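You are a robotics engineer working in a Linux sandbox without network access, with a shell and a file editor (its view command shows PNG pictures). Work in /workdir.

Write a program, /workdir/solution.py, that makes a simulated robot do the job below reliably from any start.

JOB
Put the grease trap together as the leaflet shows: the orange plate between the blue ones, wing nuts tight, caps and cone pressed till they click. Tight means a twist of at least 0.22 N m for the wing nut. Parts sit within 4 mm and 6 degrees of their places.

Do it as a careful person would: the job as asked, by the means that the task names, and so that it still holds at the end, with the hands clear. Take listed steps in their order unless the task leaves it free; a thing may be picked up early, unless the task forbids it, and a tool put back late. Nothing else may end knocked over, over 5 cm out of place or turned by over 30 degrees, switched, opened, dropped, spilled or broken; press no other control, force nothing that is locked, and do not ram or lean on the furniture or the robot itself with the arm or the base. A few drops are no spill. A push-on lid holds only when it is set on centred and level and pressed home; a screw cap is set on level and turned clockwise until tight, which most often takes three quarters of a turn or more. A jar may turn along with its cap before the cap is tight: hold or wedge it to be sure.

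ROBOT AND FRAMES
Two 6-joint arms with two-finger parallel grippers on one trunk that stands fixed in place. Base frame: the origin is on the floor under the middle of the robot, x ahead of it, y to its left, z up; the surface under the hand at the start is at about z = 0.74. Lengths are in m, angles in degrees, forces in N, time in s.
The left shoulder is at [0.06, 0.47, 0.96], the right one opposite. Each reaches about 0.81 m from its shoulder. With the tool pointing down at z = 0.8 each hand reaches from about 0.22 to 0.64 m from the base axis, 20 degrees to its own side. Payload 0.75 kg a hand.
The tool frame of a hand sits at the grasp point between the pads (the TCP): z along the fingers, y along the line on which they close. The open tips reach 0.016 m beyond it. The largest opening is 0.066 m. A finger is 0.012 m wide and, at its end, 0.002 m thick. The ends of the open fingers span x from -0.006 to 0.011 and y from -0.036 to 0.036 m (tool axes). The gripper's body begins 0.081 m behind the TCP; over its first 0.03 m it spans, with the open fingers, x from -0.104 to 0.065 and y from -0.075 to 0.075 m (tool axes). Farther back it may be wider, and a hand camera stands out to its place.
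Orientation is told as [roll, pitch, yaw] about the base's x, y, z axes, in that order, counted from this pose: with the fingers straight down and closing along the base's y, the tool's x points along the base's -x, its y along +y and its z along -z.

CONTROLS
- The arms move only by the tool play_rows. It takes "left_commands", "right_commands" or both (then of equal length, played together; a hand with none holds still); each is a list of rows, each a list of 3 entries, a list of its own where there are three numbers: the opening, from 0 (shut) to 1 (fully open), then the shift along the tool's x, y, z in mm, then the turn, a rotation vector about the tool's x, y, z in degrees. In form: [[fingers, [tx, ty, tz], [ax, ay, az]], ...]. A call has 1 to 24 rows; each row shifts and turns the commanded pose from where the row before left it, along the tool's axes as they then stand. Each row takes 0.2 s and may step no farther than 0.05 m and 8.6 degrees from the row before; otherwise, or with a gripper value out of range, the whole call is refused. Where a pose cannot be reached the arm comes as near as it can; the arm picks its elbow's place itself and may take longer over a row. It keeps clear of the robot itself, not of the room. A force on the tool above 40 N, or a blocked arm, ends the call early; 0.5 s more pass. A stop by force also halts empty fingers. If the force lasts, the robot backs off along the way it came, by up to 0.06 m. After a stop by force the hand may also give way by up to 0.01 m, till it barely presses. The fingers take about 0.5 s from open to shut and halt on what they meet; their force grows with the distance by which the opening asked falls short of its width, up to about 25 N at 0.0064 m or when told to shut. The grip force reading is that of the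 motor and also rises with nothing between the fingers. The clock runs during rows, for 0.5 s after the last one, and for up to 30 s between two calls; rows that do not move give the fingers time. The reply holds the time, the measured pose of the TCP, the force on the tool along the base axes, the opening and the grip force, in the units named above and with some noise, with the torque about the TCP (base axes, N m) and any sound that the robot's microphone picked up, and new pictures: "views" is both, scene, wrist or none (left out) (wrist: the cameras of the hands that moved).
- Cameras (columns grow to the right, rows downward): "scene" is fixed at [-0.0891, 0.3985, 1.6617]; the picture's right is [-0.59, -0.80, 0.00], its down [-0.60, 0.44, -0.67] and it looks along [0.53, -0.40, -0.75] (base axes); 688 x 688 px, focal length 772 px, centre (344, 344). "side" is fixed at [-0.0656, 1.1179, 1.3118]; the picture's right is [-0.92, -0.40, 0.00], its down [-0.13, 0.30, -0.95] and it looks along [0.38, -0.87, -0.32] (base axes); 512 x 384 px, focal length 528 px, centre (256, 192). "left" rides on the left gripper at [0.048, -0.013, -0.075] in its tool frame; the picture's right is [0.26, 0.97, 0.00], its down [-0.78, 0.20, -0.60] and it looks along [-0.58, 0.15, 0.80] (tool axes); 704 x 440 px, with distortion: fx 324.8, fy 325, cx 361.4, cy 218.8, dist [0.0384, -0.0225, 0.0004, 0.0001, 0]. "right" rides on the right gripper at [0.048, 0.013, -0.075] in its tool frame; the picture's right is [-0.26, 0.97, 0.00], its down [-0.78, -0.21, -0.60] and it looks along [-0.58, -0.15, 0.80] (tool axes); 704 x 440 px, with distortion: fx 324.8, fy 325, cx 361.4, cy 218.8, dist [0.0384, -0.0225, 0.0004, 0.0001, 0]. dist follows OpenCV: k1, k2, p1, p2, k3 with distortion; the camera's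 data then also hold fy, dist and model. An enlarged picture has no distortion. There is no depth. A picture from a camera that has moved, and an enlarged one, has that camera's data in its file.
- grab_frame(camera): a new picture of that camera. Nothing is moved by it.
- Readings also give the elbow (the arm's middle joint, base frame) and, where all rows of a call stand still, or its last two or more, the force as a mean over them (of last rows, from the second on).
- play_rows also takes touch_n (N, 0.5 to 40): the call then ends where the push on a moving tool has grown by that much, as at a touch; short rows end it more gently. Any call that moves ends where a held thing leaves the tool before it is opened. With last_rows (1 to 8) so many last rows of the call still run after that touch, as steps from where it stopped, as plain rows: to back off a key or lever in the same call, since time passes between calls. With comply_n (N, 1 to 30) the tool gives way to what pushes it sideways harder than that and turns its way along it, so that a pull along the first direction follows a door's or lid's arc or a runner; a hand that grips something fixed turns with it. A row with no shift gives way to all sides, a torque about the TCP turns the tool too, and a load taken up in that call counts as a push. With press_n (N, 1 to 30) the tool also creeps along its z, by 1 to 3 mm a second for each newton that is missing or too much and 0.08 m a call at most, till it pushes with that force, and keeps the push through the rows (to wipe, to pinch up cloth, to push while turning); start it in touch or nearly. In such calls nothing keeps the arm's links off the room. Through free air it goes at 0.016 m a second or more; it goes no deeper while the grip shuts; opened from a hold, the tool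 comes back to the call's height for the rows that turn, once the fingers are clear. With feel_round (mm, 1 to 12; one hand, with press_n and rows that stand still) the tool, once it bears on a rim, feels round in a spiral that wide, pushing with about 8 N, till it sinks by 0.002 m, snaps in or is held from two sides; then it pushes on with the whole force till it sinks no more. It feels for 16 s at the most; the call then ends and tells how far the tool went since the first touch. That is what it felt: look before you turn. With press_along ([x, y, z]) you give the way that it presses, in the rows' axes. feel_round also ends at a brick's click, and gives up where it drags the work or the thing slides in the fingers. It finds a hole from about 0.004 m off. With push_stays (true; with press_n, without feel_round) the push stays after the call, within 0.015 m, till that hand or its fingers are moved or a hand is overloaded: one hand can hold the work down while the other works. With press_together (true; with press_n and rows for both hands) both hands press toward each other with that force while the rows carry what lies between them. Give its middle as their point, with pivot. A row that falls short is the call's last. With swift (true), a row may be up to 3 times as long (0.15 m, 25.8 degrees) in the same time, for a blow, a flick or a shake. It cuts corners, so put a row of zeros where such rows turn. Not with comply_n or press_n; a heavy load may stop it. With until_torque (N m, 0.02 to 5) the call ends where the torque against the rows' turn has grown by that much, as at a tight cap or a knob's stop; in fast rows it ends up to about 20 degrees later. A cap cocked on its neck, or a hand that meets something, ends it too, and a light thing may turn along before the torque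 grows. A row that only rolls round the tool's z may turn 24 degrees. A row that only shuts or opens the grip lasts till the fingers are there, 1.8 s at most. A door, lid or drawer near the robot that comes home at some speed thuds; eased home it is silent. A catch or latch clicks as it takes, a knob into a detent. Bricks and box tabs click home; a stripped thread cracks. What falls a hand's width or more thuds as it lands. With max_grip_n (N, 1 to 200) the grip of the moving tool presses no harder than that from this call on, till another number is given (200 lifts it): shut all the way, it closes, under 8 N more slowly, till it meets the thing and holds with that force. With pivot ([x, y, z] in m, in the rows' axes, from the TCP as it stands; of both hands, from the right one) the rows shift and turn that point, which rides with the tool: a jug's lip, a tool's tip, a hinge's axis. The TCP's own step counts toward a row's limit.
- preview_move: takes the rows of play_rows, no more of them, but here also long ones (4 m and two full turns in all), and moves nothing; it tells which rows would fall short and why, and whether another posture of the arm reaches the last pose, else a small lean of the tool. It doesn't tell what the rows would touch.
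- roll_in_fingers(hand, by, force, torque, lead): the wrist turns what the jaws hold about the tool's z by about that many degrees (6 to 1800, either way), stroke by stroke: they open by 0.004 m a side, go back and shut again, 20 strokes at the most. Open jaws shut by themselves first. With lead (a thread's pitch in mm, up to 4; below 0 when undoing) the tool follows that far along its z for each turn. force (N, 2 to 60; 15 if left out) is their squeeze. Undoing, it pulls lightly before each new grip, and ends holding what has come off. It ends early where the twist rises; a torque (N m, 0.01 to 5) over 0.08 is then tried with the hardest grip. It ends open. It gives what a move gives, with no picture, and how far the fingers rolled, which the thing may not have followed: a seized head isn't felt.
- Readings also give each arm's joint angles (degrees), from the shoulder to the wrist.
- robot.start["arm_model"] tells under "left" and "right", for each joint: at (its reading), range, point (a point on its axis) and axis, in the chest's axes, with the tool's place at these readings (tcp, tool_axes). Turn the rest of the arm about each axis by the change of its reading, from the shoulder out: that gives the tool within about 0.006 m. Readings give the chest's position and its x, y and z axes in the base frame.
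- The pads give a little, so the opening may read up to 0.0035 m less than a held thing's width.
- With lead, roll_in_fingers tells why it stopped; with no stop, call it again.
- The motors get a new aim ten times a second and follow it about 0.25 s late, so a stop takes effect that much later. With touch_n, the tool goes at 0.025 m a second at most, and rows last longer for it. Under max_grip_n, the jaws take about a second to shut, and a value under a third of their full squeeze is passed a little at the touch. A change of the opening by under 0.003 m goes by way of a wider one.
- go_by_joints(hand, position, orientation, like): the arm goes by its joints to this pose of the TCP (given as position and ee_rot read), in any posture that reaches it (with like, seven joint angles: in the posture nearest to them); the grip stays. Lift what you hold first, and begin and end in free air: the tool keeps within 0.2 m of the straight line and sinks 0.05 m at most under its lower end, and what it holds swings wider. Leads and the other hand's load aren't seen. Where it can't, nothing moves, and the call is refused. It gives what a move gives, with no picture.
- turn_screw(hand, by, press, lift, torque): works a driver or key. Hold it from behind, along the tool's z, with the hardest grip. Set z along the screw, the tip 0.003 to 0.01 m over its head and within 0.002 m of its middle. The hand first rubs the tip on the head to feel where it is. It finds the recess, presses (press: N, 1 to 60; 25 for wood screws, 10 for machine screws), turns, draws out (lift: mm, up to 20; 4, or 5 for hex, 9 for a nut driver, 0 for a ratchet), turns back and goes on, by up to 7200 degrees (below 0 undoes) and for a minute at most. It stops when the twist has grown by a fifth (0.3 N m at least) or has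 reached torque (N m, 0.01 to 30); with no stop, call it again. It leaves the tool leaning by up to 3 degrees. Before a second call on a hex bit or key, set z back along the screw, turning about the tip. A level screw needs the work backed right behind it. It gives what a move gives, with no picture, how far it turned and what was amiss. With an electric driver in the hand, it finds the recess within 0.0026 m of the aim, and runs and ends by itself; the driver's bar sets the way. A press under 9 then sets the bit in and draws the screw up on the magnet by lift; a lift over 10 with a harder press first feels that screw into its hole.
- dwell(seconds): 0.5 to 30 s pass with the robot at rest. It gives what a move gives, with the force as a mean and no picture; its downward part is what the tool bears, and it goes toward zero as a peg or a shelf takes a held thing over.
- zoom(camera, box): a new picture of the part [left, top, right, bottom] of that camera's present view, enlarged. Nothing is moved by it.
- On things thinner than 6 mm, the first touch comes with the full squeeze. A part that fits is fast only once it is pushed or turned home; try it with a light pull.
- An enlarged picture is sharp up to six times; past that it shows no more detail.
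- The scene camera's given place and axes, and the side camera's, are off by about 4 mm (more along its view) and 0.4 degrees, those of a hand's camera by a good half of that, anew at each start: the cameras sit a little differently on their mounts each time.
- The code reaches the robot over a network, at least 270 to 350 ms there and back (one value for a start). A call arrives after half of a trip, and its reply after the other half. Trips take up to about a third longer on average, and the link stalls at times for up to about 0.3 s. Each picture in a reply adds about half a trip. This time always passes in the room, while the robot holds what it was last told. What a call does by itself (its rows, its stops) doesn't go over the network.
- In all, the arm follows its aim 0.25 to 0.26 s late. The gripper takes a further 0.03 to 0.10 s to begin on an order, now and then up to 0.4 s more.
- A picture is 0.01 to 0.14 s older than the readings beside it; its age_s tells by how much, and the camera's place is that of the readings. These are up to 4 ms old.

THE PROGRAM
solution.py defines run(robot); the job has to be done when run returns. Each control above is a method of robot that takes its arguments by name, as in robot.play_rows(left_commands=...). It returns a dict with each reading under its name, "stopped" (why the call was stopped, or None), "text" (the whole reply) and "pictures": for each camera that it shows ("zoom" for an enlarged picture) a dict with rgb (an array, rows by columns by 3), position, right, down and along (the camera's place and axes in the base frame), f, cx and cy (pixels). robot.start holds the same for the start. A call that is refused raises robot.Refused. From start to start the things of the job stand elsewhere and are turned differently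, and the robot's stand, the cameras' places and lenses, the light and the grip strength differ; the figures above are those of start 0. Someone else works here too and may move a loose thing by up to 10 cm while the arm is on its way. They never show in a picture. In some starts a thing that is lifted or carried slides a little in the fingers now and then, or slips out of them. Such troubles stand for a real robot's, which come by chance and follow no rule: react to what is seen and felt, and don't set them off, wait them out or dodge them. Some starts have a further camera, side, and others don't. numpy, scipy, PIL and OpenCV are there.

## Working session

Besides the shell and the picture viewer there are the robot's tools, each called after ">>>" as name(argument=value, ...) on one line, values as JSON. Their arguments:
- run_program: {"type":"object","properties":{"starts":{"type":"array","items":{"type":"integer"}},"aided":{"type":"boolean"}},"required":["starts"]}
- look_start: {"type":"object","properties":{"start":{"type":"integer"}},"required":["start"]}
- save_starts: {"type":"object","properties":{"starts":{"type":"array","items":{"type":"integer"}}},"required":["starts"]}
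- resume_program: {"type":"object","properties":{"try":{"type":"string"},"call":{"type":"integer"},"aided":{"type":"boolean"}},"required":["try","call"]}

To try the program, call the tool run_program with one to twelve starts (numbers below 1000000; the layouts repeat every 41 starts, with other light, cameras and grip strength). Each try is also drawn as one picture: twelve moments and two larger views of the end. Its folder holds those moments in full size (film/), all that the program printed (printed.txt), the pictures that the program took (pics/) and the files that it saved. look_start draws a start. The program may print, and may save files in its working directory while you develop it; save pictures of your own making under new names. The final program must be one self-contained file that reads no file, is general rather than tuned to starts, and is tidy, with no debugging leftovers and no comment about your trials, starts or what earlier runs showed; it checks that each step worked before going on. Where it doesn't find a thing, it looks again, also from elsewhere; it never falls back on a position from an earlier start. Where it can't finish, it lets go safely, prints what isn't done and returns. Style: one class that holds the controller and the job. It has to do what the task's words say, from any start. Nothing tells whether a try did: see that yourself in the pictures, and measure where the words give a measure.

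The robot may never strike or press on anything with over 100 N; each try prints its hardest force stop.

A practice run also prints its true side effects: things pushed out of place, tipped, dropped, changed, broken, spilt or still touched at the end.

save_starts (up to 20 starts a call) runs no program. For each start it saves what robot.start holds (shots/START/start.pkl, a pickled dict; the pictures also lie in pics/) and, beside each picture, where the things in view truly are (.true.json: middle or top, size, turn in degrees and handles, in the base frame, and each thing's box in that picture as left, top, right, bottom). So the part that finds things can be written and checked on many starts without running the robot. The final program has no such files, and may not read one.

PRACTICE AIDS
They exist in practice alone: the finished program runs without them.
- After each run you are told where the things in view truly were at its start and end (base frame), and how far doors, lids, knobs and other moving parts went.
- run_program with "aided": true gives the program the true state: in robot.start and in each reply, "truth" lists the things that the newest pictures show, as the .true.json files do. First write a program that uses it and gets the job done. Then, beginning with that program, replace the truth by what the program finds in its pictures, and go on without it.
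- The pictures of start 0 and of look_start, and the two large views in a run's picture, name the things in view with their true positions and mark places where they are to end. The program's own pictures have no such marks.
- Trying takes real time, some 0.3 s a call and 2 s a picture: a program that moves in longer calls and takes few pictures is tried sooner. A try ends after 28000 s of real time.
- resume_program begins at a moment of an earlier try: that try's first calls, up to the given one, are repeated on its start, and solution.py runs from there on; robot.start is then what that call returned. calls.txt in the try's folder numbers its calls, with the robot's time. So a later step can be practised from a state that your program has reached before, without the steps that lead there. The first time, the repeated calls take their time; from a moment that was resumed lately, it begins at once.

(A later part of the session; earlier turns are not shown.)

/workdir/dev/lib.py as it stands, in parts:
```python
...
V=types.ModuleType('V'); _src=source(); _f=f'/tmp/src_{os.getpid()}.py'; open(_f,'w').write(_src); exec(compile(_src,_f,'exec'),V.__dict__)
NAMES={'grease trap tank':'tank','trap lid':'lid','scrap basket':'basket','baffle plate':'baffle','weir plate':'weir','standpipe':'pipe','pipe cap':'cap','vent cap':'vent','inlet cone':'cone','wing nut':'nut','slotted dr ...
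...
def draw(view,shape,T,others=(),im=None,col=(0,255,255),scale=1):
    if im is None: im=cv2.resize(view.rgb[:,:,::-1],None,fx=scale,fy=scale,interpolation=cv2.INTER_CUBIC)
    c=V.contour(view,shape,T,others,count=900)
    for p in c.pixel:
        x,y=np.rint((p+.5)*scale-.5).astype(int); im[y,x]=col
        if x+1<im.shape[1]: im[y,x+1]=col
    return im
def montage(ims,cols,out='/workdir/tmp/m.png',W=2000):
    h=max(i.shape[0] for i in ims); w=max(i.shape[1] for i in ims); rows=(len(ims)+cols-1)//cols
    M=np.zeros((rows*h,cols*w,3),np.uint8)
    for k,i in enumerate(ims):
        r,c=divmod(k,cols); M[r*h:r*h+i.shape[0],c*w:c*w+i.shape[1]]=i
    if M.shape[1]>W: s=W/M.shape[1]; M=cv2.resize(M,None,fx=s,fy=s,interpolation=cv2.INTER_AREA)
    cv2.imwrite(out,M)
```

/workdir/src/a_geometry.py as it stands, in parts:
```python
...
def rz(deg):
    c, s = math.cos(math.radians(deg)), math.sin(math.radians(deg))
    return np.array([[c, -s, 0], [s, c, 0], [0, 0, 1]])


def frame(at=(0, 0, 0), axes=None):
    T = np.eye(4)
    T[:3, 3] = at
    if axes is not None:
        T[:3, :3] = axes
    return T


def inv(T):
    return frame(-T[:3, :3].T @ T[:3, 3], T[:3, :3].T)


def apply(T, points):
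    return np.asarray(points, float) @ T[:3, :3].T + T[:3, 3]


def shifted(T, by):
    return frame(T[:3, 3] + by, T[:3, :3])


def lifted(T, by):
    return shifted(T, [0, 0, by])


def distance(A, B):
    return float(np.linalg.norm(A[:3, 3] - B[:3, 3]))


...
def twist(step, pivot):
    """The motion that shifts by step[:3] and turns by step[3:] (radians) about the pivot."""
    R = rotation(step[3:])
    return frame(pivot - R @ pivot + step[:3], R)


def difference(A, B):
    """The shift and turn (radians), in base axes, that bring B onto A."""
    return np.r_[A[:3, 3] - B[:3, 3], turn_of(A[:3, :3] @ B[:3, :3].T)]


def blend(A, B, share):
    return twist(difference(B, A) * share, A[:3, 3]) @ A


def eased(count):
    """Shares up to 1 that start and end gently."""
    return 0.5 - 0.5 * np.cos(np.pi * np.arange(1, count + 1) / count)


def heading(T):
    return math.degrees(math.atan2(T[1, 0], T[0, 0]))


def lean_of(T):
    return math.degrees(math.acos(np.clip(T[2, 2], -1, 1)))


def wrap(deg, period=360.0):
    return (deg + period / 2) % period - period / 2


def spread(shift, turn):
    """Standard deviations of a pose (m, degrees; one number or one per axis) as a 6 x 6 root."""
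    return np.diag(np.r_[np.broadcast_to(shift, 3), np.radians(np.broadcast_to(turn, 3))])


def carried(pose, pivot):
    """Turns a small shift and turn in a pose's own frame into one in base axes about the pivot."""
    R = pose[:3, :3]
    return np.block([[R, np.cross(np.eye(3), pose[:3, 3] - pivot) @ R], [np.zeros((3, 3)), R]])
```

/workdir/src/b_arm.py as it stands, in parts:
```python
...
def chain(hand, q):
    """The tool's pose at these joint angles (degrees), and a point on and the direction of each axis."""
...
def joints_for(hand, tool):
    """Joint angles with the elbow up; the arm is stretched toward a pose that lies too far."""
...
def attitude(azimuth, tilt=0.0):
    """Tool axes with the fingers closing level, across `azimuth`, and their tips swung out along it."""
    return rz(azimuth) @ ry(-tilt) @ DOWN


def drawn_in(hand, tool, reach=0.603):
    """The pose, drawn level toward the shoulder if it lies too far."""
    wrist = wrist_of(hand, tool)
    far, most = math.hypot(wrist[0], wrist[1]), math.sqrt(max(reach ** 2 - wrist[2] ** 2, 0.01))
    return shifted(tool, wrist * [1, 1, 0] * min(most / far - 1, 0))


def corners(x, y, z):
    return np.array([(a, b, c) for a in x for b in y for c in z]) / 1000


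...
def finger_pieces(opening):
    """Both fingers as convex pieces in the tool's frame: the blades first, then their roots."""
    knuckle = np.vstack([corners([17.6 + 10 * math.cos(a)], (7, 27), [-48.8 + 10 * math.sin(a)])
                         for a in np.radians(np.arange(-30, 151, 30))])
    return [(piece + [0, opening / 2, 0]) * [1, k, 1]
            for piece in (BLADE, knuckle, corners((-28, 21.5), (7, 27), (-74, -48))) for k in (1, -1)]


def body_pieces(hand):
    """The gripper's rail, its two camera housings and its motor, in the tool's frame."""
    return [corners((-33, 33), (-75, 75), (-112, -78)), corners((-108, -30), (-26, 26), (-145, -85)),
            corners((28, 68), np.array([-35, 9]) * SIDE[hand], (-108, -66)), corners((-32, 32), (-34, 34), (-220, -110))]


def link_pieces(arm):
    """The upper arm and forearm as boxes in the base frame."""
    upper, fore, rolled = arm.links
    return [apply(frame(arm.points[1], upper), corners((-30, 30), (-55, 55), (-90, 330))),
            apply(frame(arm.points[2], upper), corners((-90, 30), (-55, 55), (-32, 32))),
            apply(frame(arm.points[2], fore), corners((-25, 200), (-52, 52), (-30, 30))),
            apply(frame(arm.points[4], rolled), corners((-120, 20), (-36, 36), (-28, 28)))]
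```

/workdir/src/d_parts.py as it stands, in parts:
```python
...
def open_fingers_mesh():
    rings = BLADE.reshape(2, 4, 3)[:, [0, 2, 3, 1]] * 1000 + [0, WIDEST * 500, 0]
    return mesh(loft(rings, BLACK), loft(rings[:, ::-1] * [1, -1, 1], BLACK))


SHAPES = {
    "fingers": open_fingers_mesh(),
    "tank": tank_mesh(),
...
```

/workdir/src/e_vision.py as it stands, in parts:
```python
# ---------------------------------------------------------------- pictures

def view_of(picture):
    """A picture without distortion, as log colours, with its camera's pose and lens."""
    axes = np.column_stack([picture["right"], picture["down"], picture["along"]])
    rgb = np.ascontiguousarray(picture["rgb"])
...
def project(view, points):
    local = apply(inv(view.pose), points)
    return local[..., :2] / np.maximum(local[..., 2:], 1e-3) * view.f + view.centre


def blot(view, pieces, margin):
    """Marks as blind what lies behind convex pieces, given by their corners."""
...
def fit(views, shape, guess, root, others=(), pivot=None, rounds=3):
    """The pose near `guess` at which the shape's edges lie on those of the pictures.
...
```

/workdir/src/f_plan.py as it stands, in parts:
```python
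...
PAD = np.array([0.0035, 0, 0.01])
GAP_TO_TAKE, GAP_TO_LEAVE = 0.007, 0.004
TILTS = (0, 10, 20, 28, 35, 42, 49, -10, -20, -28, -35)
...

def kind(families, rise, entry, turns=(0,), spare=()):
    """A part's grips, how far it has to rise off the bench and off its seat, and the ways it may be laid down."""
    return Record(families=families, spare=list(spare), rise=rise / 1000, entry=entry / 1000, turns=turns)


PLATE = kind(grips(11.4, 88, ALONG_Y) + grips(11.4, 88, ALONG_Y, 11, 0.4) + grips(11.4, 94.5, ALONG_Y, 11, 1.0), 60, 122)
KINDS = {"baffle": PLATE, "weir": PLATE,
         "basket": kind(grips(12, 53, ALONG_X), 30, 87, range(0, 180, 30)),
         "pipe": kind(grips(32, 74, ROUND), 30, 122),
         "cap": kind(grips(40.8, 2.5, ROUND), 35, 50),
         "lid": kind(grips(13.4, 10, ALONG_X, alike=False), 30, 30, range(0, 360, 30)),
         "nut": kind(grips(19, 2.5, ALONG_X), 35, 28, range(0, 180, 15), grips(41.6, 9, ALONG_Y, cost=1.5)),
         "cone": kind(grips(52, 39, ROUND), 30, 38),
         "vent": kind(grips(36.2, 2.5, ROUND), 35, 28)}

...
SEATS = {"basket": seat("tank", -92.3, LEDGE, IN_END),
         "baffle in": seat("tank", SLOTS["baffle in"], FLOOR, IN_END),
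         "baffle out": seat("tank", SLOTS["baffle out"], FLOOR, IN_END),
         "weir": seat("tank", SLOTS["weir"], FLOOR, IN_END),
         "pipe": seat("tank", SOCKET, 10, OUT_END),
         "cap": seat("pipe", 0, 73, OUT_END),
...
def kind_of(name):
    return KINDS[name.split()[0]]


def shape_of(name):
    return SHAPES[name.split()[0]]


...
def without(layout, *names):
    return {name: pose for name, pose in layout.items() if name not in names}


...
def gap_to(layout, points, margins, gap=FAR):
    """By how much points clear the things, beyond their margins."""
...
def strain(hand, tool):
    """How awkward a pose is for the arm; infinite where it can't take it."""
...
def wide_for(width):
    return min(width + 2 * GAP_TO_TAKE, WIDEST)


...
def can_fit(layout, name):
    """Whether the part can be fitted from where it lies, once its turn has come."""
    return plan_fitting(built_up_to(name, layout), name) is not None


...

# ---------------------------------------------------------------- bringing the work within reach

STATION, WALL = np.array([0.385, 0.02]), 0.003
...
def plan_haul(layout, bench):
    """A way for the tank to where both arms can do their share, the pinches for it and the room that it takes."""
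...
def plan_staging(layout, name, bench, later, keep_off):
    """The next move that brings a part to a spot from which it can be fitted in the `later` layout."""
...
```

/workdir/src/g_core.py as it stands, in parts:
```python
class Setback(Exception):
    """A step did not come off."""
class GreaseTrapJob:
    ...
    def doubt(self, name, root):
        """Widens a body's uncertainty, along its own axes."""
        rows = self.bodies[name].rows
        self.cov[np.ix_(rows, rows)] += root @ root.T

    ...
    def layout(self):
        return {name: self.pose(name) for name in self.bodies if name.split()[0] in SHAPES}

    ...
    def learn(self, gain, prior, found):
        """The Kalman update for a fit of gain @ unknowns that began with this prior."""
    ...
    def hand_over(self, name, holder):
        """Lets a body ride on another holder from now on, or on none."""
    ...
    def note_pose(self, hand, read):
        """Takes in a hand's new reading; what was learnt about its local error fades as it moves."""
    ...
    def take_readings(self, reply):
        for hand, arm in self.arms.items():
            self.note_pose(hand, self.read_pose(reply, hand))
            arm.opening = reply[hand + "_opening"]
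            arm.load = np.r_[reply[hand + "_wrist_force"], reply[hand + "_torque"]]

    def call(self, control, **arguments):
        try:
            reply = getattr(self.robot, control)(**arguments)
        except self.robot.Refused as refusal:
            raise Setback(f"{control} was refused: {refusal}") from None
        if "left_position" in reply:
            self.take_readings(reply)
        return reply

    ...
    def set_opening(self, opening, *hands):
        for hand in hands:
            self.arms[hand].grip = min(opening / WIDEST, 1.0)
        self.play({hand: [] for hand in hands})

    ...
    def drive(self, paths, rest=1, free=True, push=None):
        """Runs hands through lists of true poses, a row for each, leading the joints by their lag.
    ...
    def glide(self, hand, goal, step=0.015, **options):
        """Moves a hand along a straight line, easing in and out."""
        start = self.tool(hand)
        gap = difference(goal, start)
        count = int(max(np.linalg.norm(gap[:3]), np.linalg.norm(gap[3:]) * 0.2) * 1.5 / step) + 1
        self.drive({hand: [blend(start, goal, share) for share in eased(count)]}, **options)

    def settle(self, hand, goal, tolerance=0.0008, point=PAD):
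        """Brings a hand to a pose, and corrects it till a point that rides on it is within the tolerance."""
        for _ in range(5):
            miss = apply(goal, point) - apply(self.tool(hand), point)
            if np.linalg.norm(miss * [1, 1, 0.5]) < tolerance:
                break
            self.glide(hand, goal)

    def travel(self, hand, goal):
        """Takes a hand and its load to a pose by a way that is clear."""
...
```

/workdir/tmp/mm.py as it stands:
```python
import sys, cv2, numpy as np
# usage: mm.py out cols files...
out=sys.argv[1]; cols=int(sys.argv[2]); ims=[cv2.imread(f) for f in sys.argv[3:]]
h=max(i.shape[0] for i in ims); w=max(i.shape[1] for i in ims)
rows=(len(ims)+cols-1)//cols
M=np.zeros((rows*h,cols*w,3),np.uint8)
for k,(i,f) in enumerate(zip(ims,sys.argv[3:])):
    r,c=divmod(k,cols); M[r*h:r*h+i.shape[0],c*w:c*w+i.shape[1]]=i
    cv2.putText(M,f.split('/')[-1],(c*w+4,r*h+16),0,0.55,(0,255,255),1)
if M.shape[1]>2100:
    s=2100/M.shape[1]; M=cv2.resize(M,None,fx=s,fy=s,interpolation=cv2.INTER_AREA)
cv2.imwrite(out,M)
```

```bash
cd /workdir && python3 - <<'E'
s=open('src/d_parts.py').read()
s=s.replace('''SHAPES = {
    "fingers": open_fingers_mesh(),''','''OPEN_FINGERS = open_fingers_mesh()
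SHAPES = {''')
open('src/d_parts.py','w').write(s)
s=open('src/e_vision.py').read()
s=s.replace('''# ---------------------------------------------------------------- pictures
''','''# ---------------------------------------------------------------- pictures

SIGHT_ERROR = spread(0.00015, 0.06)

''')
open('src/e_vision.py','w').write(s)
E
cat > src/h_look.py <<'E'
    # ------------------------------------------------------------ looking

    def robot_pieces(self, hand):
        arm, tool = self.arms[hand], self.tool(hand)
        return ([apply(tool, piece) for piece in finger_pieces(arm.opening) + body_pieces(hand)]
                + link_pieces(chain(hand, joints_for(hand, tool))))

    def lens(self, camera):
        """A camera's whole view as it now stands, with the robot blotted out."""
        view = Record(**vars(self.lenses[camera]))
        view.blind = np.zeros_like(view.blind)
        return self.place_view(view, camera)

    def place_view(self, view, camera):
        view.pose = self.pose(camera + " camera")
        for hand in HANDS:
            if hand == camera:
                blot(view, self.robot_pieces(hand)[:6], 4 if self.arms[hand].mount_known else 16)
            else:
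                blot(view, self.robot_pieces(hand), int(0.006 * view.f / distance(view.pose, self.tool(hand))) + 2)
        return view

    def picture(self, camera, points=None):
        """A new picture from a camera, enlarged round the points if there are any."""
        lens = self.lenses[camera]
        low, high = np.zeros(2), lens.size
        if points is not None:
            pixels = project(self.lens(camera), points)
            half = np.minimum(max(np.max(np.ptp(pixels, axis=0) / lens.size) / 2, 1 / 12), 0.5) * lens.size
            middle = np.clip((pixels.min(0) + pixels.max(0)) / 2, half, lens.size - half)
            low, high = middle - half, middle + half
        reply = self.call("zoom", camera=camera, box=[int(v) for v in (*low, *high)])
        view = view_of(reply["pictures"]["zoom"])
        if camera in HANDS:
            self.note_pose(camera, view.pose @ inv(self.arms[camera].mount))
            if not self.arms[camera].mount_known and self.arms[camera].opening > WIDEST - 0.001:
                self.arms[camera].mount_known = self.measure(view, camera, camera).good
        return self.place_view(view, camera)

    def measure(self, view, camera, name, slack=None):
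        """Fits a thing, or the camera's own open fingers, in a picture, and learns from a good fit.

        `slack` allows for the thing having moved; it counts only if the fit is good.
        """
        shape, pose = OPEN_FINGERS if name in HANDS else shape_of(name), self.pose(name)
        pivot = apply(pose, PAD if name in HANDS else (shape.low + shape.high) / 2)
        view.pose = self.pose(camera + " camera")
        gain = self.gain(name, pivot) - self.gain(camera + " camera", pivot)
        prior = gain @ self.cov @ gain.T + SIGHT_ERROR ** 2
        if slack is not None:
            prior += carried(pose, pivot) @ slack ** 2 @ carried(pose, pivot).T
        others = [] if name in HANDS else [(shape_of(n), p) for n, p in without(self.layout(), name).items()]
        found = fit([view], shape, pose, np.linalg.cholesky(prior), others, pivot)
        found.surprise = found.step @ np.linalg.solve(prior, found.step)
        found.shown = found.count >= 30
        found.good = found.shown and found.match > 0.45 and found.surprise < 30
        if found.good:
            if slack is not None:
                self.doubt(name, slack)
            self.learn(gain, prior, found)
        return found

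    def look(self, camera, *names, points=None):
        """Measures these things in a new picture, after the big ones that tell where the camera is."""
        view = self.picture(camera, points)
        marks = [name for name in ("tank", "lid", "rack") if name not in names and self.bodies[name].holder not in HANDS]
        return {name: self.measure(view, camera, name) for name in (*marks, *names)}

    def corners_of(self, name, margin=0.01):
        shape = shape_of(name)
        return apply(self.pose(name), corners(*np.c_[shape.low - margin, shape.high + margin] * 1000))
E
cat > src/j_handle.py <<'E'
    # ------------------------------------------------------------ handling parts

    def park(self, hand):
        """Takes an empty hand out of the way and out of the scene camera's view of the bench."""
        arm = self.arms[hand]
        if not arm.parked:
            arm.grip = 1.0
            self.travel(hand, out_of_view(hand, self.lenses["scene"]))
            arm.parked = True

    def take(self, plan):
        """Picks a part up in the planned grip."""
        name, hand, part = plan.name, plan.hand, kind_of(plan.name)
        self.park(OTHER[hand])
        expected = self.pose(name)
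        clear = self.corners_of(name, 0)[:, 2].max() - apply(expected @ plan.grip, TIPS)[:, 2].min() + 0.007
        self.arms[hand].grip = 1.0
        self.travel(hand, drawn_in(hand, lifted(expected @ plan.grip, clear + 0.028), REACH))
        if not self.look(hand, name)[name].good:
            raise Setback(f"the {name} is not where it was")
        goal = self.pose(name) @ plan.grip
        self.arms[hand].grip = wide_for(plan.width) / WIDEST
        self.settle(hand, lifted(goal, clear), 0.002)
        self.settle(hand, goal, 0.0012)
        self.set_opening(0, hand)
        if not -0.005 < self.arms[hand].opening - plan.width < 0.002:
            raise Setback(f"the fingers missed the {name}")
        self.hand_over(name, hand)
        self.bodies[name].place = squared_up(self.bodies[name].place, plan.grip)
        self.doubt(name, carried(inv(self.bodies[name].place) @ frame(PAD), np.zeros(3)) @ GRIP_ERROR)
        self.glide(hand, lifted(self.tool(hand), part.rise), 0.012, rest=2)
        self.look(hand, name)

    def lower(self, hand, goal, depth, step=0.003):
        """Lowers a hand along the upright through a pose, to that depth under it at most, till it bears.

        Returns how high over the pose it came to rest.
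        """
        height = self.tool(hand)[2, 3] - goal[2, 3]
        while height > -depth:
            height = max(height - step, -depth)
            self.drive({hand: [lifted(goal, height)]}, free=False)
            if self.tool(hand)[2, 3] - goal[2, 3] > height + 0.005:
                break
        return self.tool(hand)[2, 3] - goal[2, 3]

    def let_go(self, plan, holder=None):
        """Eases off, opens the fingers and lifts them clear of the part."""
        name, hand = plan.name, plan.hand
        self.drive({hand: [self.tool(hand)]}, free=False)
        self.hand_over(name, holder)
        self.set_opening(plan.width + 2 * GAP_TO_LEAVE, hand)
        tool = self.tool(hand)
        clear = self.corners_of(name, 0)[:, 2].max() - apply(tool, TIPS)[:, 2].min() + 0.008
        self.glide(hand, lifted(tool, clear), 0.008)
        self.arms[hand].grip = 1.0
        self.travel(hand, drawn_in(hand, lifted(tool, clear + 0.025), REACH))

    def shift(self, plan):
        """Moves a part to another spot on the bench."""
        name, hand = plan.name, plan.hand
        self.take(plan)
        self.travel(hand, lifted(plan.goal @ inv(self.bodies[name].place), kind_of(name).rise))
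        self.look(hand, name)
        goal = plan.goal @ inv(self.bodies[name].place)
        self.glide(hand, lifted(goal, 0.004))
        self.lower(hand, goal, 0.009)
        self.let_go(plan)
        pose = self.pose(name)
        self.add(name, frame([*pose[:2, 3], BENCH], rz(heading(pose))), spread([0.003, 0.003, 0.0003], [0.1, 0.1, 3]))
        self.look(hand, name)

    def haul(self, plan):
        """Draws the tank along its way with both hands, its near edge lifted so that it can't tip."""
        for hand, hold in plan.holds.items():
            self.arms[hand].grip = 1.0
            self.travel(hand, drawn_in(hand, lifted(self.pose("tank") @ hold, 0.05), REACH))
            if not self.look(hand, "tank")["tank"].good:
                raise Setback("the tank is not where it was")
            self.arms[hand].grip = wide_for(WALL) / WIDEST
            self.settle(hand, lifted(self.pose("tank") @ hold, 0.022), 0.002)
            self.settle(hand, self.pose("tank") @ hold, 0.0012)
        self.set_opening(0, *HANDS)
        start, holds = self.pose("tank"), {hand: inv(self.pose("tank")) @ self.tool(hand) for hand in HANDS}
        here, lag, raise_by = start, np.zeros(6), 0.014
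        self.drive({hand: [lifted(start @ hold, raise_by * s) for s in eased(4)] for hand, hold in holds.items()}, free=False)
        for goal in plan.way[1:] + plan.way[-1:] * 2:
            before, here = here, twist(lag, goal[:3, 3]) @ goal
            self.drive({hand: [lifted(blend(before, here, s) @ hold, raise_by) for s in np.arange(1, 5) / 4]
                        for hand, hold in holds.items()}, free=False)
            tank = level_pose([self.tool(hand)[:3, 3] for hand in HANDS], [holds[hand][:3, 3] for hand in HANDS])
            lag = np.clip(lag + 0.6 * difference(goal, tank), [-0.03] * 3 + [-0.15] * 3, [0.03] * 3 + [0.15] * 3)
        self.drive({hand: [blend(lifted(here, raise_by), tank, s) @ hold for s in eased(5)] for hand, hold in holds.items()}, free=False)
        self.drive({hand: [self.tool(hand)] for hand in HANDS}, free=False)
        tank = level_pose([self.tool(hand)[:3, 3] for hand in HANDS], [holds[hand][:3, 3] for hand in HANDS])
        self.set_opening(wide_for(WALL), *HANDS)
        self.add("tank", tank, spread([0.004, 0.004, 0.0003], [0.05, 0.05, 2]))
        for hand in HANDS:
            self.glide(hand, lifted(self.tool(hand), 0.045), 0.008)
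            self.set_opening(WIDEST, hand)
            self.look(hand, "tank")

    def insert(self, plan):
        """Brings the held part over its seat and lets it down into it."""
        name, hand, part, host = plan.name, plan.hand, kind_of(plan.name), SEATS[plan.name].host
        place = inv(self.pose(host)) @ plan.goal

        def goal():
            return self.pose(host) @ place @ inv(self.bodies[name].place)

        self.travel(hand, lifted(goal(), part.entry))
        self.look(hand, host, name)
        point = apply(self.bodies[name].place, np.zeros(3))
        self.settle(hand, lifted(goal(), part.gate + 0.008), 0.002, point)
        self.look(hand, host, name)
        self.look("scene", host, name, points=np.vstack([self.corners_of(name), apply(self.pose(host) @ place, [0, 0, part.gate])]))
        self.settle(hand, lifted(goal(), part.gate + 0.004), 0.0007, point)
        height = self.lower(hand, lifted(goal(), part.gate), min(0.012, part.gate - 0.002))
        if height > -0.004:
            print("stuck", height)
        else:
            self.glide(hand, lifted(goal(), 0.003), 0.008, free=False) if part.gate > 0.03 else None
            height = self.lower(hand, goal(), 0.009)
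        print(name, "rests at", height)
        return place
E
python3 - <<'E'
s=open('/workdir/src/f_plan.py').read()
s=s.replace("GAP_TO_TAKE, GAP","TIPS = BLADE[4:]\nGRIP_ERROR = spread([0.001, 0.0004, 0.001], [0.7, 2.0, 0.7])\nGAP_TO_TAKE, GAP",1)
s=s.replace('''def kind(families, rise, entry, turns=(0,), spare=()):
    """A part's grips, how far it has to rise off the bench and off its seat, and the ways it may be laid down."""
    return Record(families=families, spare=list(spare), rise=rise / 1000, entry=entry / 1000, turns=turns)
''','''def squared_up(place, grip):
    """A part's place in the hand once the pads have centred and turned it."""
    place = twist(np.r_[0, 0, 0, np.cross(place[:3, :3] @ grip[:3, 1], [0, 1, 0])], PAD) @ place
    return shifted(place, [0, -apply(place @ grip, PAD)[1], 0])


def kind(families, rise, entry, gate, turns=(0,), spare=()):
    """A part's grips, and the ways it may be laid down on the bench.

    It is free `rise` over the bench and `entry` over its seat; `gate` over its seat it begins to engage.
    """
    return Record(families=families, spare=list(spare), turns=turns,
                  rise=rise / 1000, entry=entry / 1000, gate=gate / 1000)
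''')
s=s.replace("60, 122)","60, 122, 109.5)").replace("30, 87, range","30, 87, 74.5, range").replace("ROUND), 30, 122)","ROUND), 30, 122, 21)").replace("35, 50)","35, 50, 12)").replace("30, 30, range","30, 32, 18.4, range").replace("35, 28, range","35, 28, 14.4, range").replace("30, 38)","30, 30, 13.5)").replace("35, 28)}","35, 28, 11.5)}")
s=s.replace('''# ---------------------------------------------------------------- bringing''','''def out_of_view(hand, view):
    """A pose high at the arm's own side in which it hides least of the bench."""
    bench = np.mgrid[0.3:0.75:0.02, -0.7:0.6:0.02, 0.77:0.8].reshape(3, -1).T
    column, row = np.rint(project(view, bench)).astype(int).T
    shown = (column >= 0) & (row >= 0) & (column < view.size[0]) & (row < view.size[1])
    weight = np.exp(-0.5 * (bench[shown, 1] / 0.35) ** 2)

    def hidden(tool):
        trial = Record(**vars(view) | {"blind": np.zeros_like(view.blind)})
        blot(trial, [apply(tool, piece) for piece in finger_pieces(WIDEST) + body_pieces(hand)]
             + link_pieces(chain(hand, joints_for(hand, tool))), 3)
        return trial.blind[row[shown], column[shown]] @ weight + 3 * abs(joints_for(hand, tool)[0]) / 90

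    poses = [frame(SHOULDER[hand] + rz(turn) @ [reach, 0, up], attitude(turn))
             for turn in SIDE[hand] * np.arange(20, 131, 15) for reach in (0.2, 0.27, 0.34) for up in (0.0, 0.06)]
    return min((pose for pose in poses if abs(pose[1, 3]) < 0.75 and strain(hand, pose) < 3), key=hidden)


# ---------------------------------------------------------------- bringing''')
open('/workdir/src/f_plan.py','w').write(s)
s=open('/workdir/src/a_geometry.py').read()
s=s.replace('''def heading(T)''','''def level_pose(seen, local):
    """The pose on the bench that brings two local points nearest to where they are seen."""
    seen, local = np.array(seen), np.array(local)
    turn = rz(np.degrees(math.atan2(*(seen[1] - seen[0])[1::-1]) - math.atan2(*(local[1] - local[0])[1::-1])))
    return frame([*(seen.mean(0) - turn @ local.mean(0))[:2], BENCH], turn)


def heading(T)''')
open('/workdir/src/a_geometry.py','w').write(s)
E
cat tmp/t2.log | grep -v '^   ' | cut -c1-200; grep -c NONE tmp/t2.log
```

```text
1 tank [ 0.54 -0.05]->[0.39 0.02] [20, 20] t1  basket:l0 pipe:r10 cap:r10 nut in:l20 cone:r10 t26
0 tank [ 0.54 -0.05]->[0.39 0.02] [20, 20] t1  pipe:r28 cap:r10 nut in:l10 nut out:r20 cone:r0 t41
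2 tank [ 0.58 -0.05]->[0.39 0.02] [28, 20] t1  basket:l10 cap:r20 nut in:l20 nut out:r0 cone:r0 pipe:l0 pipe:r10 t34
3 tank [ 0.54 -0.05]->[0.39 0.02] [20, 20] t1  pipe:r35 cap:r0 nut in:l20 cone:r0 nut out:r10 t42
4 tank [ 0.54 -0.05]->[0.39 0.02] [20, 20] t1  basket:l0 pipe:r28 cap:r10 nut in:l0 nut out:r0 cone:r0 t41
5 tank [ 0.54 -0.05]->[0.39 0.02] [20, 20] t1  basket:l0 pipe:r10 cap:r20 nut in:l0 cone:r0 nut out:r10 t37
0
```

```bash
cd /workdir && cat > dev/devjob.py <<'E'
from lib import *
KNOWN=('stopped','text','clock','pictures','truth','taken','chest')
class Dev(V.GreaseTrapJob):
    def __init__(s,robot,state=None):
        s.f=open('log.txt','w',buffering=1); s.n=0; s.npic=0; s.t0=time.time(); s.truth=[]; s.im=None; s.clock=0
        if state:
            s.robot=robot; s.__dict__.update(pickle.load(open(state,'rb'))); s.take_readings(robot.start) if 'left_position' in robot.start else None
        else: super().__init__(robot)
    def say(s,*a): print(f'[{s.n} t{s.clock:.0f} r{time.time()-s.t0:.0f}]',*a,file=s.f)
    def checkpoint(s,tag,**extra):
        s.flush(); s.call('dwell',seconds=.5)
        d={k:v for k,v in s.__dict__.items() if k not in('robot','f','t0','im')}; d.update(extra)
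        pickle.dump(d,open(f'cp_{s.n}_{tag.replace(" ","_")}.pkl','wb')); s.say('CHECKPOINT',tag)
    def call(s,control,**a):
        s.n+=1
        r=super().call(control,**a); s.clock=r.get('clock',s.clock)
        if r.get('truth') and control in('zoom','grab_frame'): s.truth=r['truth']
        odd={k:v for k,v in r.items() if not k.startswith(('left_','right_','left joints','right joints')+KNOWN) and 'times' not in k}
        if odd or r['stopped']: s.say('  !!',control,r['stopped'],odd)
        return r
    def flush(s):
        if s.im is not None: cv2.imwrite(s.imname,s.im,[1,88]); s.im=None
    def picture(s,camera,points=None):
        s.flush(); s.npic+=1; s.imname=f'v{s.npic:03d}_{camera}.jpg'
        v=super().picture(camera,points); s.im=v.rgb[:,:,::-1].copy()
        e=cv2.morphologyEx(v.blind,cv2.MORPH_GRADIENT,np.ones((2,2),np.uint8))>0; s.im[e]=(255,0,255)
        s.say('picture',s.imname); s.keep_view(v,camera); return v
    def keep_view(s,v,camera): pass
    def measure(s,view,camera,name,slack=None):
        f=super().measure(view,camera,name,slack)
        if f.count>=12:
            t=''
            if name not in V.HANDS:
                P=s.pose(name); sh=V.shape_of(name); c=V.apply(P,(sh.low+sh.high)/2)
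                c_=[x for x in s.truth if NAMES.get(x['name'])==name.split()[0]]
                if c_:
                    x=min(c_,key=lambda x:np.linalg.norm(x['centre']-c)); t=f"| est-true {(c-x['centre'])*1000} yaw {V.wrap(V.heading(P)-x['yaw'],180):.0f} lean {V.lean_of(P):.1f}/{x['tilt']}"
                if s.im is not None:
                    view.pose=s.pose(camera+' camera'); draw(view,sh,P,[(V.shape_of(n),p) for n,p in V.without(s.layout(),name).items()],im=s.im,col=(0,255,255) if f.good else (0,0,255))
            s.say(f'   {name:10s} {"ok " if f.good else "BAD"} m{f.match:.2f} n{f.count} s{f.surprise:.0f} step {f.step[:3]*1000} {np.degrees(f.step[3:])}',t)
        return f
    def drive(s,paths,**k):
        super().drive(paths,**k)
        for h,p in paths.items():
            d=V.difference(s.tool(h),p[-1]); a=s.arms[h]
            s.say(f' drive {h[0]} {len(p):2d} to {p[-1][:3,3].round(3)} miss {d[:3]*1000} {np.degrees(d[3:]).round(1)} F {a.load[:3]} op {a.opening*1000:.1f}',k if k else '')
    def set_opening(s,o,*hands):
        super().set_opening(o,*hands); s.say(' opening',round(o*1000,1),[round(s.arms[h].opening*1000,1) for h in hands])
    def survey_by_truth(s):
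        sys.path.insert(0,'/workdir/tmp'); import lays
        t=[x for x in s.robot.start['truth']]; best=min(range(41),key=lambda st:sum(min(np.linalg.norm(np.subtract(x['centre'],y['centre'])) for y in lays.D[st]) for x in t))
        L=lays.layout(best)
        for n,T in L.items(): s.add(n,T,V.spread([.003,.003,.0003],[.05,.05,1.5]))
        xt,yt=L['tank'][:2,3]; s.bench=np.array([[xt-.29,yt-.70],[xt+.12,yt+.70]])
E
cat > solution.py <<'E'
import sys; sys.path.insert(0,'/workdir/dev')
from devjob import *
def run(robot):
    J=Dev(robot); J.survey_by_truth()
    try:
        for h in V.HANDS: J.picture(h)
        for h in V.HANDS: J.park(h)
        J.look('scene','tank')
        haul=V.plan_haul(J.layout(),J.bench); S=haul.way[-1]
        for it in range(10):
            L=J.layout()
            block=[n for n in V.SEATS if n not in V.RACKED and V.gap_to({n:L[n]},haul.swept,.012)<0]
            later=V.without(L,*block)|{'tank':S}
            todo=block+[n for n in V.SEATS if n not in V.RACKED and n not in block and not V.can_fit(later,n)]
            if not todo: break
            p=next(p for p in (V.plan_staging(L,n,J.bench,V.without(later,*todo),[haul.swept]) for n in todo) if p)
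            J.say('SHIFT',p.name,p.hand,p.goal[:3,3]); J.shift(p)
        J.checkpoint('haul')
        J.haul(V.plan_haul(J.layout(),J.bench))
        J.checkpoint('hauled')
    finally: J.flush()
E
cat tmp/t2.log | grep -v '^   ' | cut -c1-200 | tail -n +7
```

```text
6 tank [ 0.64 -0.05]->[0.42 0.02] [42, 28] t1  basket:l0 cap:r20 nut in:l20 cone:r0 nut out:r10 t27
7 tank [ 0.54 -0.15]->[0.39 0.02] [35, 20] t1  basket:l0 cap:r10 nut in:l20 nut out:r0 t28
```

>>> run_program(starts=[1], aided=true)

```text
start 1: the program crashed; ended at 32 s after 11 calls; force stops 0; side effects: none; picture: runs/015_start1/film.png
truly, at the start (base frame, m): baffle plate middle [0.657, 0.241, 0.801], turned -90.0 degrees; weir plate middle [0.657, 0.296, 0.801], turned -90.0 degrees; baffle plate middle [0.657, 0.186, 0.801], turned -90.0 degrees; scrap basket middle [0.437, 0.202, 0.774], turned 120.0 degrees; standpipe middle [0.386, 0.011, 0.782], turned 63.0 degrees; trap lid middle [0.474, -0.497, 0.756], turned 102.0 degrees; pipe cap middle [0.391, -0.068, 0.748], turned 117.0 degrees; wing nut middle [0.325, -0.075, 0.752], turned 171.0 degrees; wing nut middle [0.332, -0.25, 0.752], turned -97.0 degrees; inlet cone middle [0.385, -0.154, 0.768], turned 98.0 degrees; vent cap middle [0.402, -0.27, 0.749], turned -143.0 degrees; grease trap tank middle [0.535, -0.05, 0.808], turned -90.0 degrees
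truly, at the end (base frame, m): baffle plate middle [0.657, 0.241, 0.801], turned -90.0 degrees; weir plate middle [0.657, 0.296, 0.801], turned -90.0 degrees; baffle plate middle [0.657, 0.186, 0.801], turned -90.0 degrees; scrap basket middle [0.473, 0.269, 0.774], turned 123.0 degrees; standpipe middle [0.386, 0.011, 0.782], turned 63.0 degrees; trap lid middle [0.474, -0.497, 0.756], turned 102.0 degrees; pipe cap middle [0.391, -0.068, 0.748], turned 117.0 degrees; wing nut middle [0.325, -0.075, 0.752], turned 171.0 degrees; wing nut middle [0.332, -0.25, 0.752], turned -97.0 degrees; inlet cone middle [0.385, -0.154, 0.768], turned 98.0 degrees; vent cap middle [0.402, -0.27, 0.749], turned -143.0 degrees; slotted drying block middle [0.657, 0.241, 0.767], turned -90.0 degrees; grease trap tank middle [0.535, -0.05, 0.808], turned -90.0 degrees
Traceback (most recent call last):
  File "solution.py", line 17, in run
    J.say('SHIFT',p.name,p.hand,p.goal[:3,3]); J.shift(p)
                                               ~~~~~~~^^^
  File "/tmp/src_3335.py", line 1314, in shift
    self.take(plan)
    ~~~~~~~~~^^^^^^
  File "/tmp/src_3335.py", line 1272, in take
    raise Setback(f"the {name} is not where it was")
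V.Setback: the basket is not where it was
```

```bash
cd /workdir && cat runs/015_start1/log.txt; cat runs/015_start1/calls.txt | cut -c1-150; ls runs/015_start1; python3 tmp/mm.py tmp/m.png 2 runs/015_start1/v00*.jpg
```

```text
[1 t0 r3]    left       ok  m0.72 n424 s3 step [-4.03 -1.44  0.82] [-0.15  0.07  0.05] 
[1 t0 r3] picture v001_left.jpg
[2 t0 r6]    right      ok  m0.73 n436 s8 step [-3.62  2.67  2.86] [-0.05  0.52  0.24] 
[2 t0 r6] picture v002_right.jpg
[4 t8 r11]  drive l 15 to [0.1  0.67 0.96] miss [ 0.26 -2.07 -2.41] [-1.   0.3 -0.2] F [0.7 5.6 1.8] op 66.2 {'rest': 2}
[7 t16 r24]  drive r 24 to [ 0.25 -0.54  0.96] miss [-1.55  0.8  -3.81] [ 0.3  0.8 -0.1] F [ 4.4 -2.4  1.5] op 66.0 {'rest': 2}
[8 t16 r26] picture v003_scene.jpg
[8 t16 r26]    lid        ok  m0.78 n257 s3 step [ 9.07 -4.02 13.12] [-0.17 -0.37  0.08] | est-true [ 0.6  -0.93 -0.48] yaw -0 lean 0.0/0
[8 t16 r26]    rack       ok  m0.70 n270 s2 step [ 2.09 -5.59 -4.89] [-0.15  0.02 -0.46] 
[8 t16 r27]    tank       ok  m0.74 n558 s4 step [ 2.51 -1.82 -3.47] [-0.06 -0.14  0.07] 
[8 t16 r30] SHIFT basket left [0.43 0.31 0.74]
[10 t32 r45]  drive l 39 to [0.44 0.2  0.86] miss [-1.16  2.41 -6.6 ] [0.5 0.6 0.3] F [-7.2  5.1  1. ] op 66.2 {'rest': 2}
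[11 t32 r47] picture v004_left.jpg
[11 t32 r47]    tank       ok  m0.72 n107 s9 step [ 2.3  -7.52 12.28] [-1.83 -2.79  0.74] | est-true [-1.03  1.22  0.63] yaw 0 lean 0.0/0
[11 t32 r47]    rack       BAD m0.42 n198 s2 step [-0.35  0.08 -0.73] [-0.12  0.02  0.08] | est-true [-1.52  0.78  0.24] yaw -0 lean 0.0/0
[11 t32 r47]    basket     BAD m0.12 n592 s5 step [3.82 2.56 0.4 ] [ 0.04 -0.01  2.59] | est-true [-36.   -67.    -1.25] yaw -3 lean 0.0/0
1 0.4 s zoom
2 1.4 s zoom
3 3.4 s go_by_joints
4 8.0 s play_rows
5 9.3 s go_by_joints
6 15.1 s play_rows
7 16.4 s play_rows
8 16.8 s zoom
9 27.3 s play_rows
10 31.5 s play_rows
11 31.9 s zoom
calls.txt
film
film.png
log.txt
pics
printed.txt
solution.py
v001_left.jpg
v002_right.jpg
v003_scene.jpg
v004_left.jpg
```

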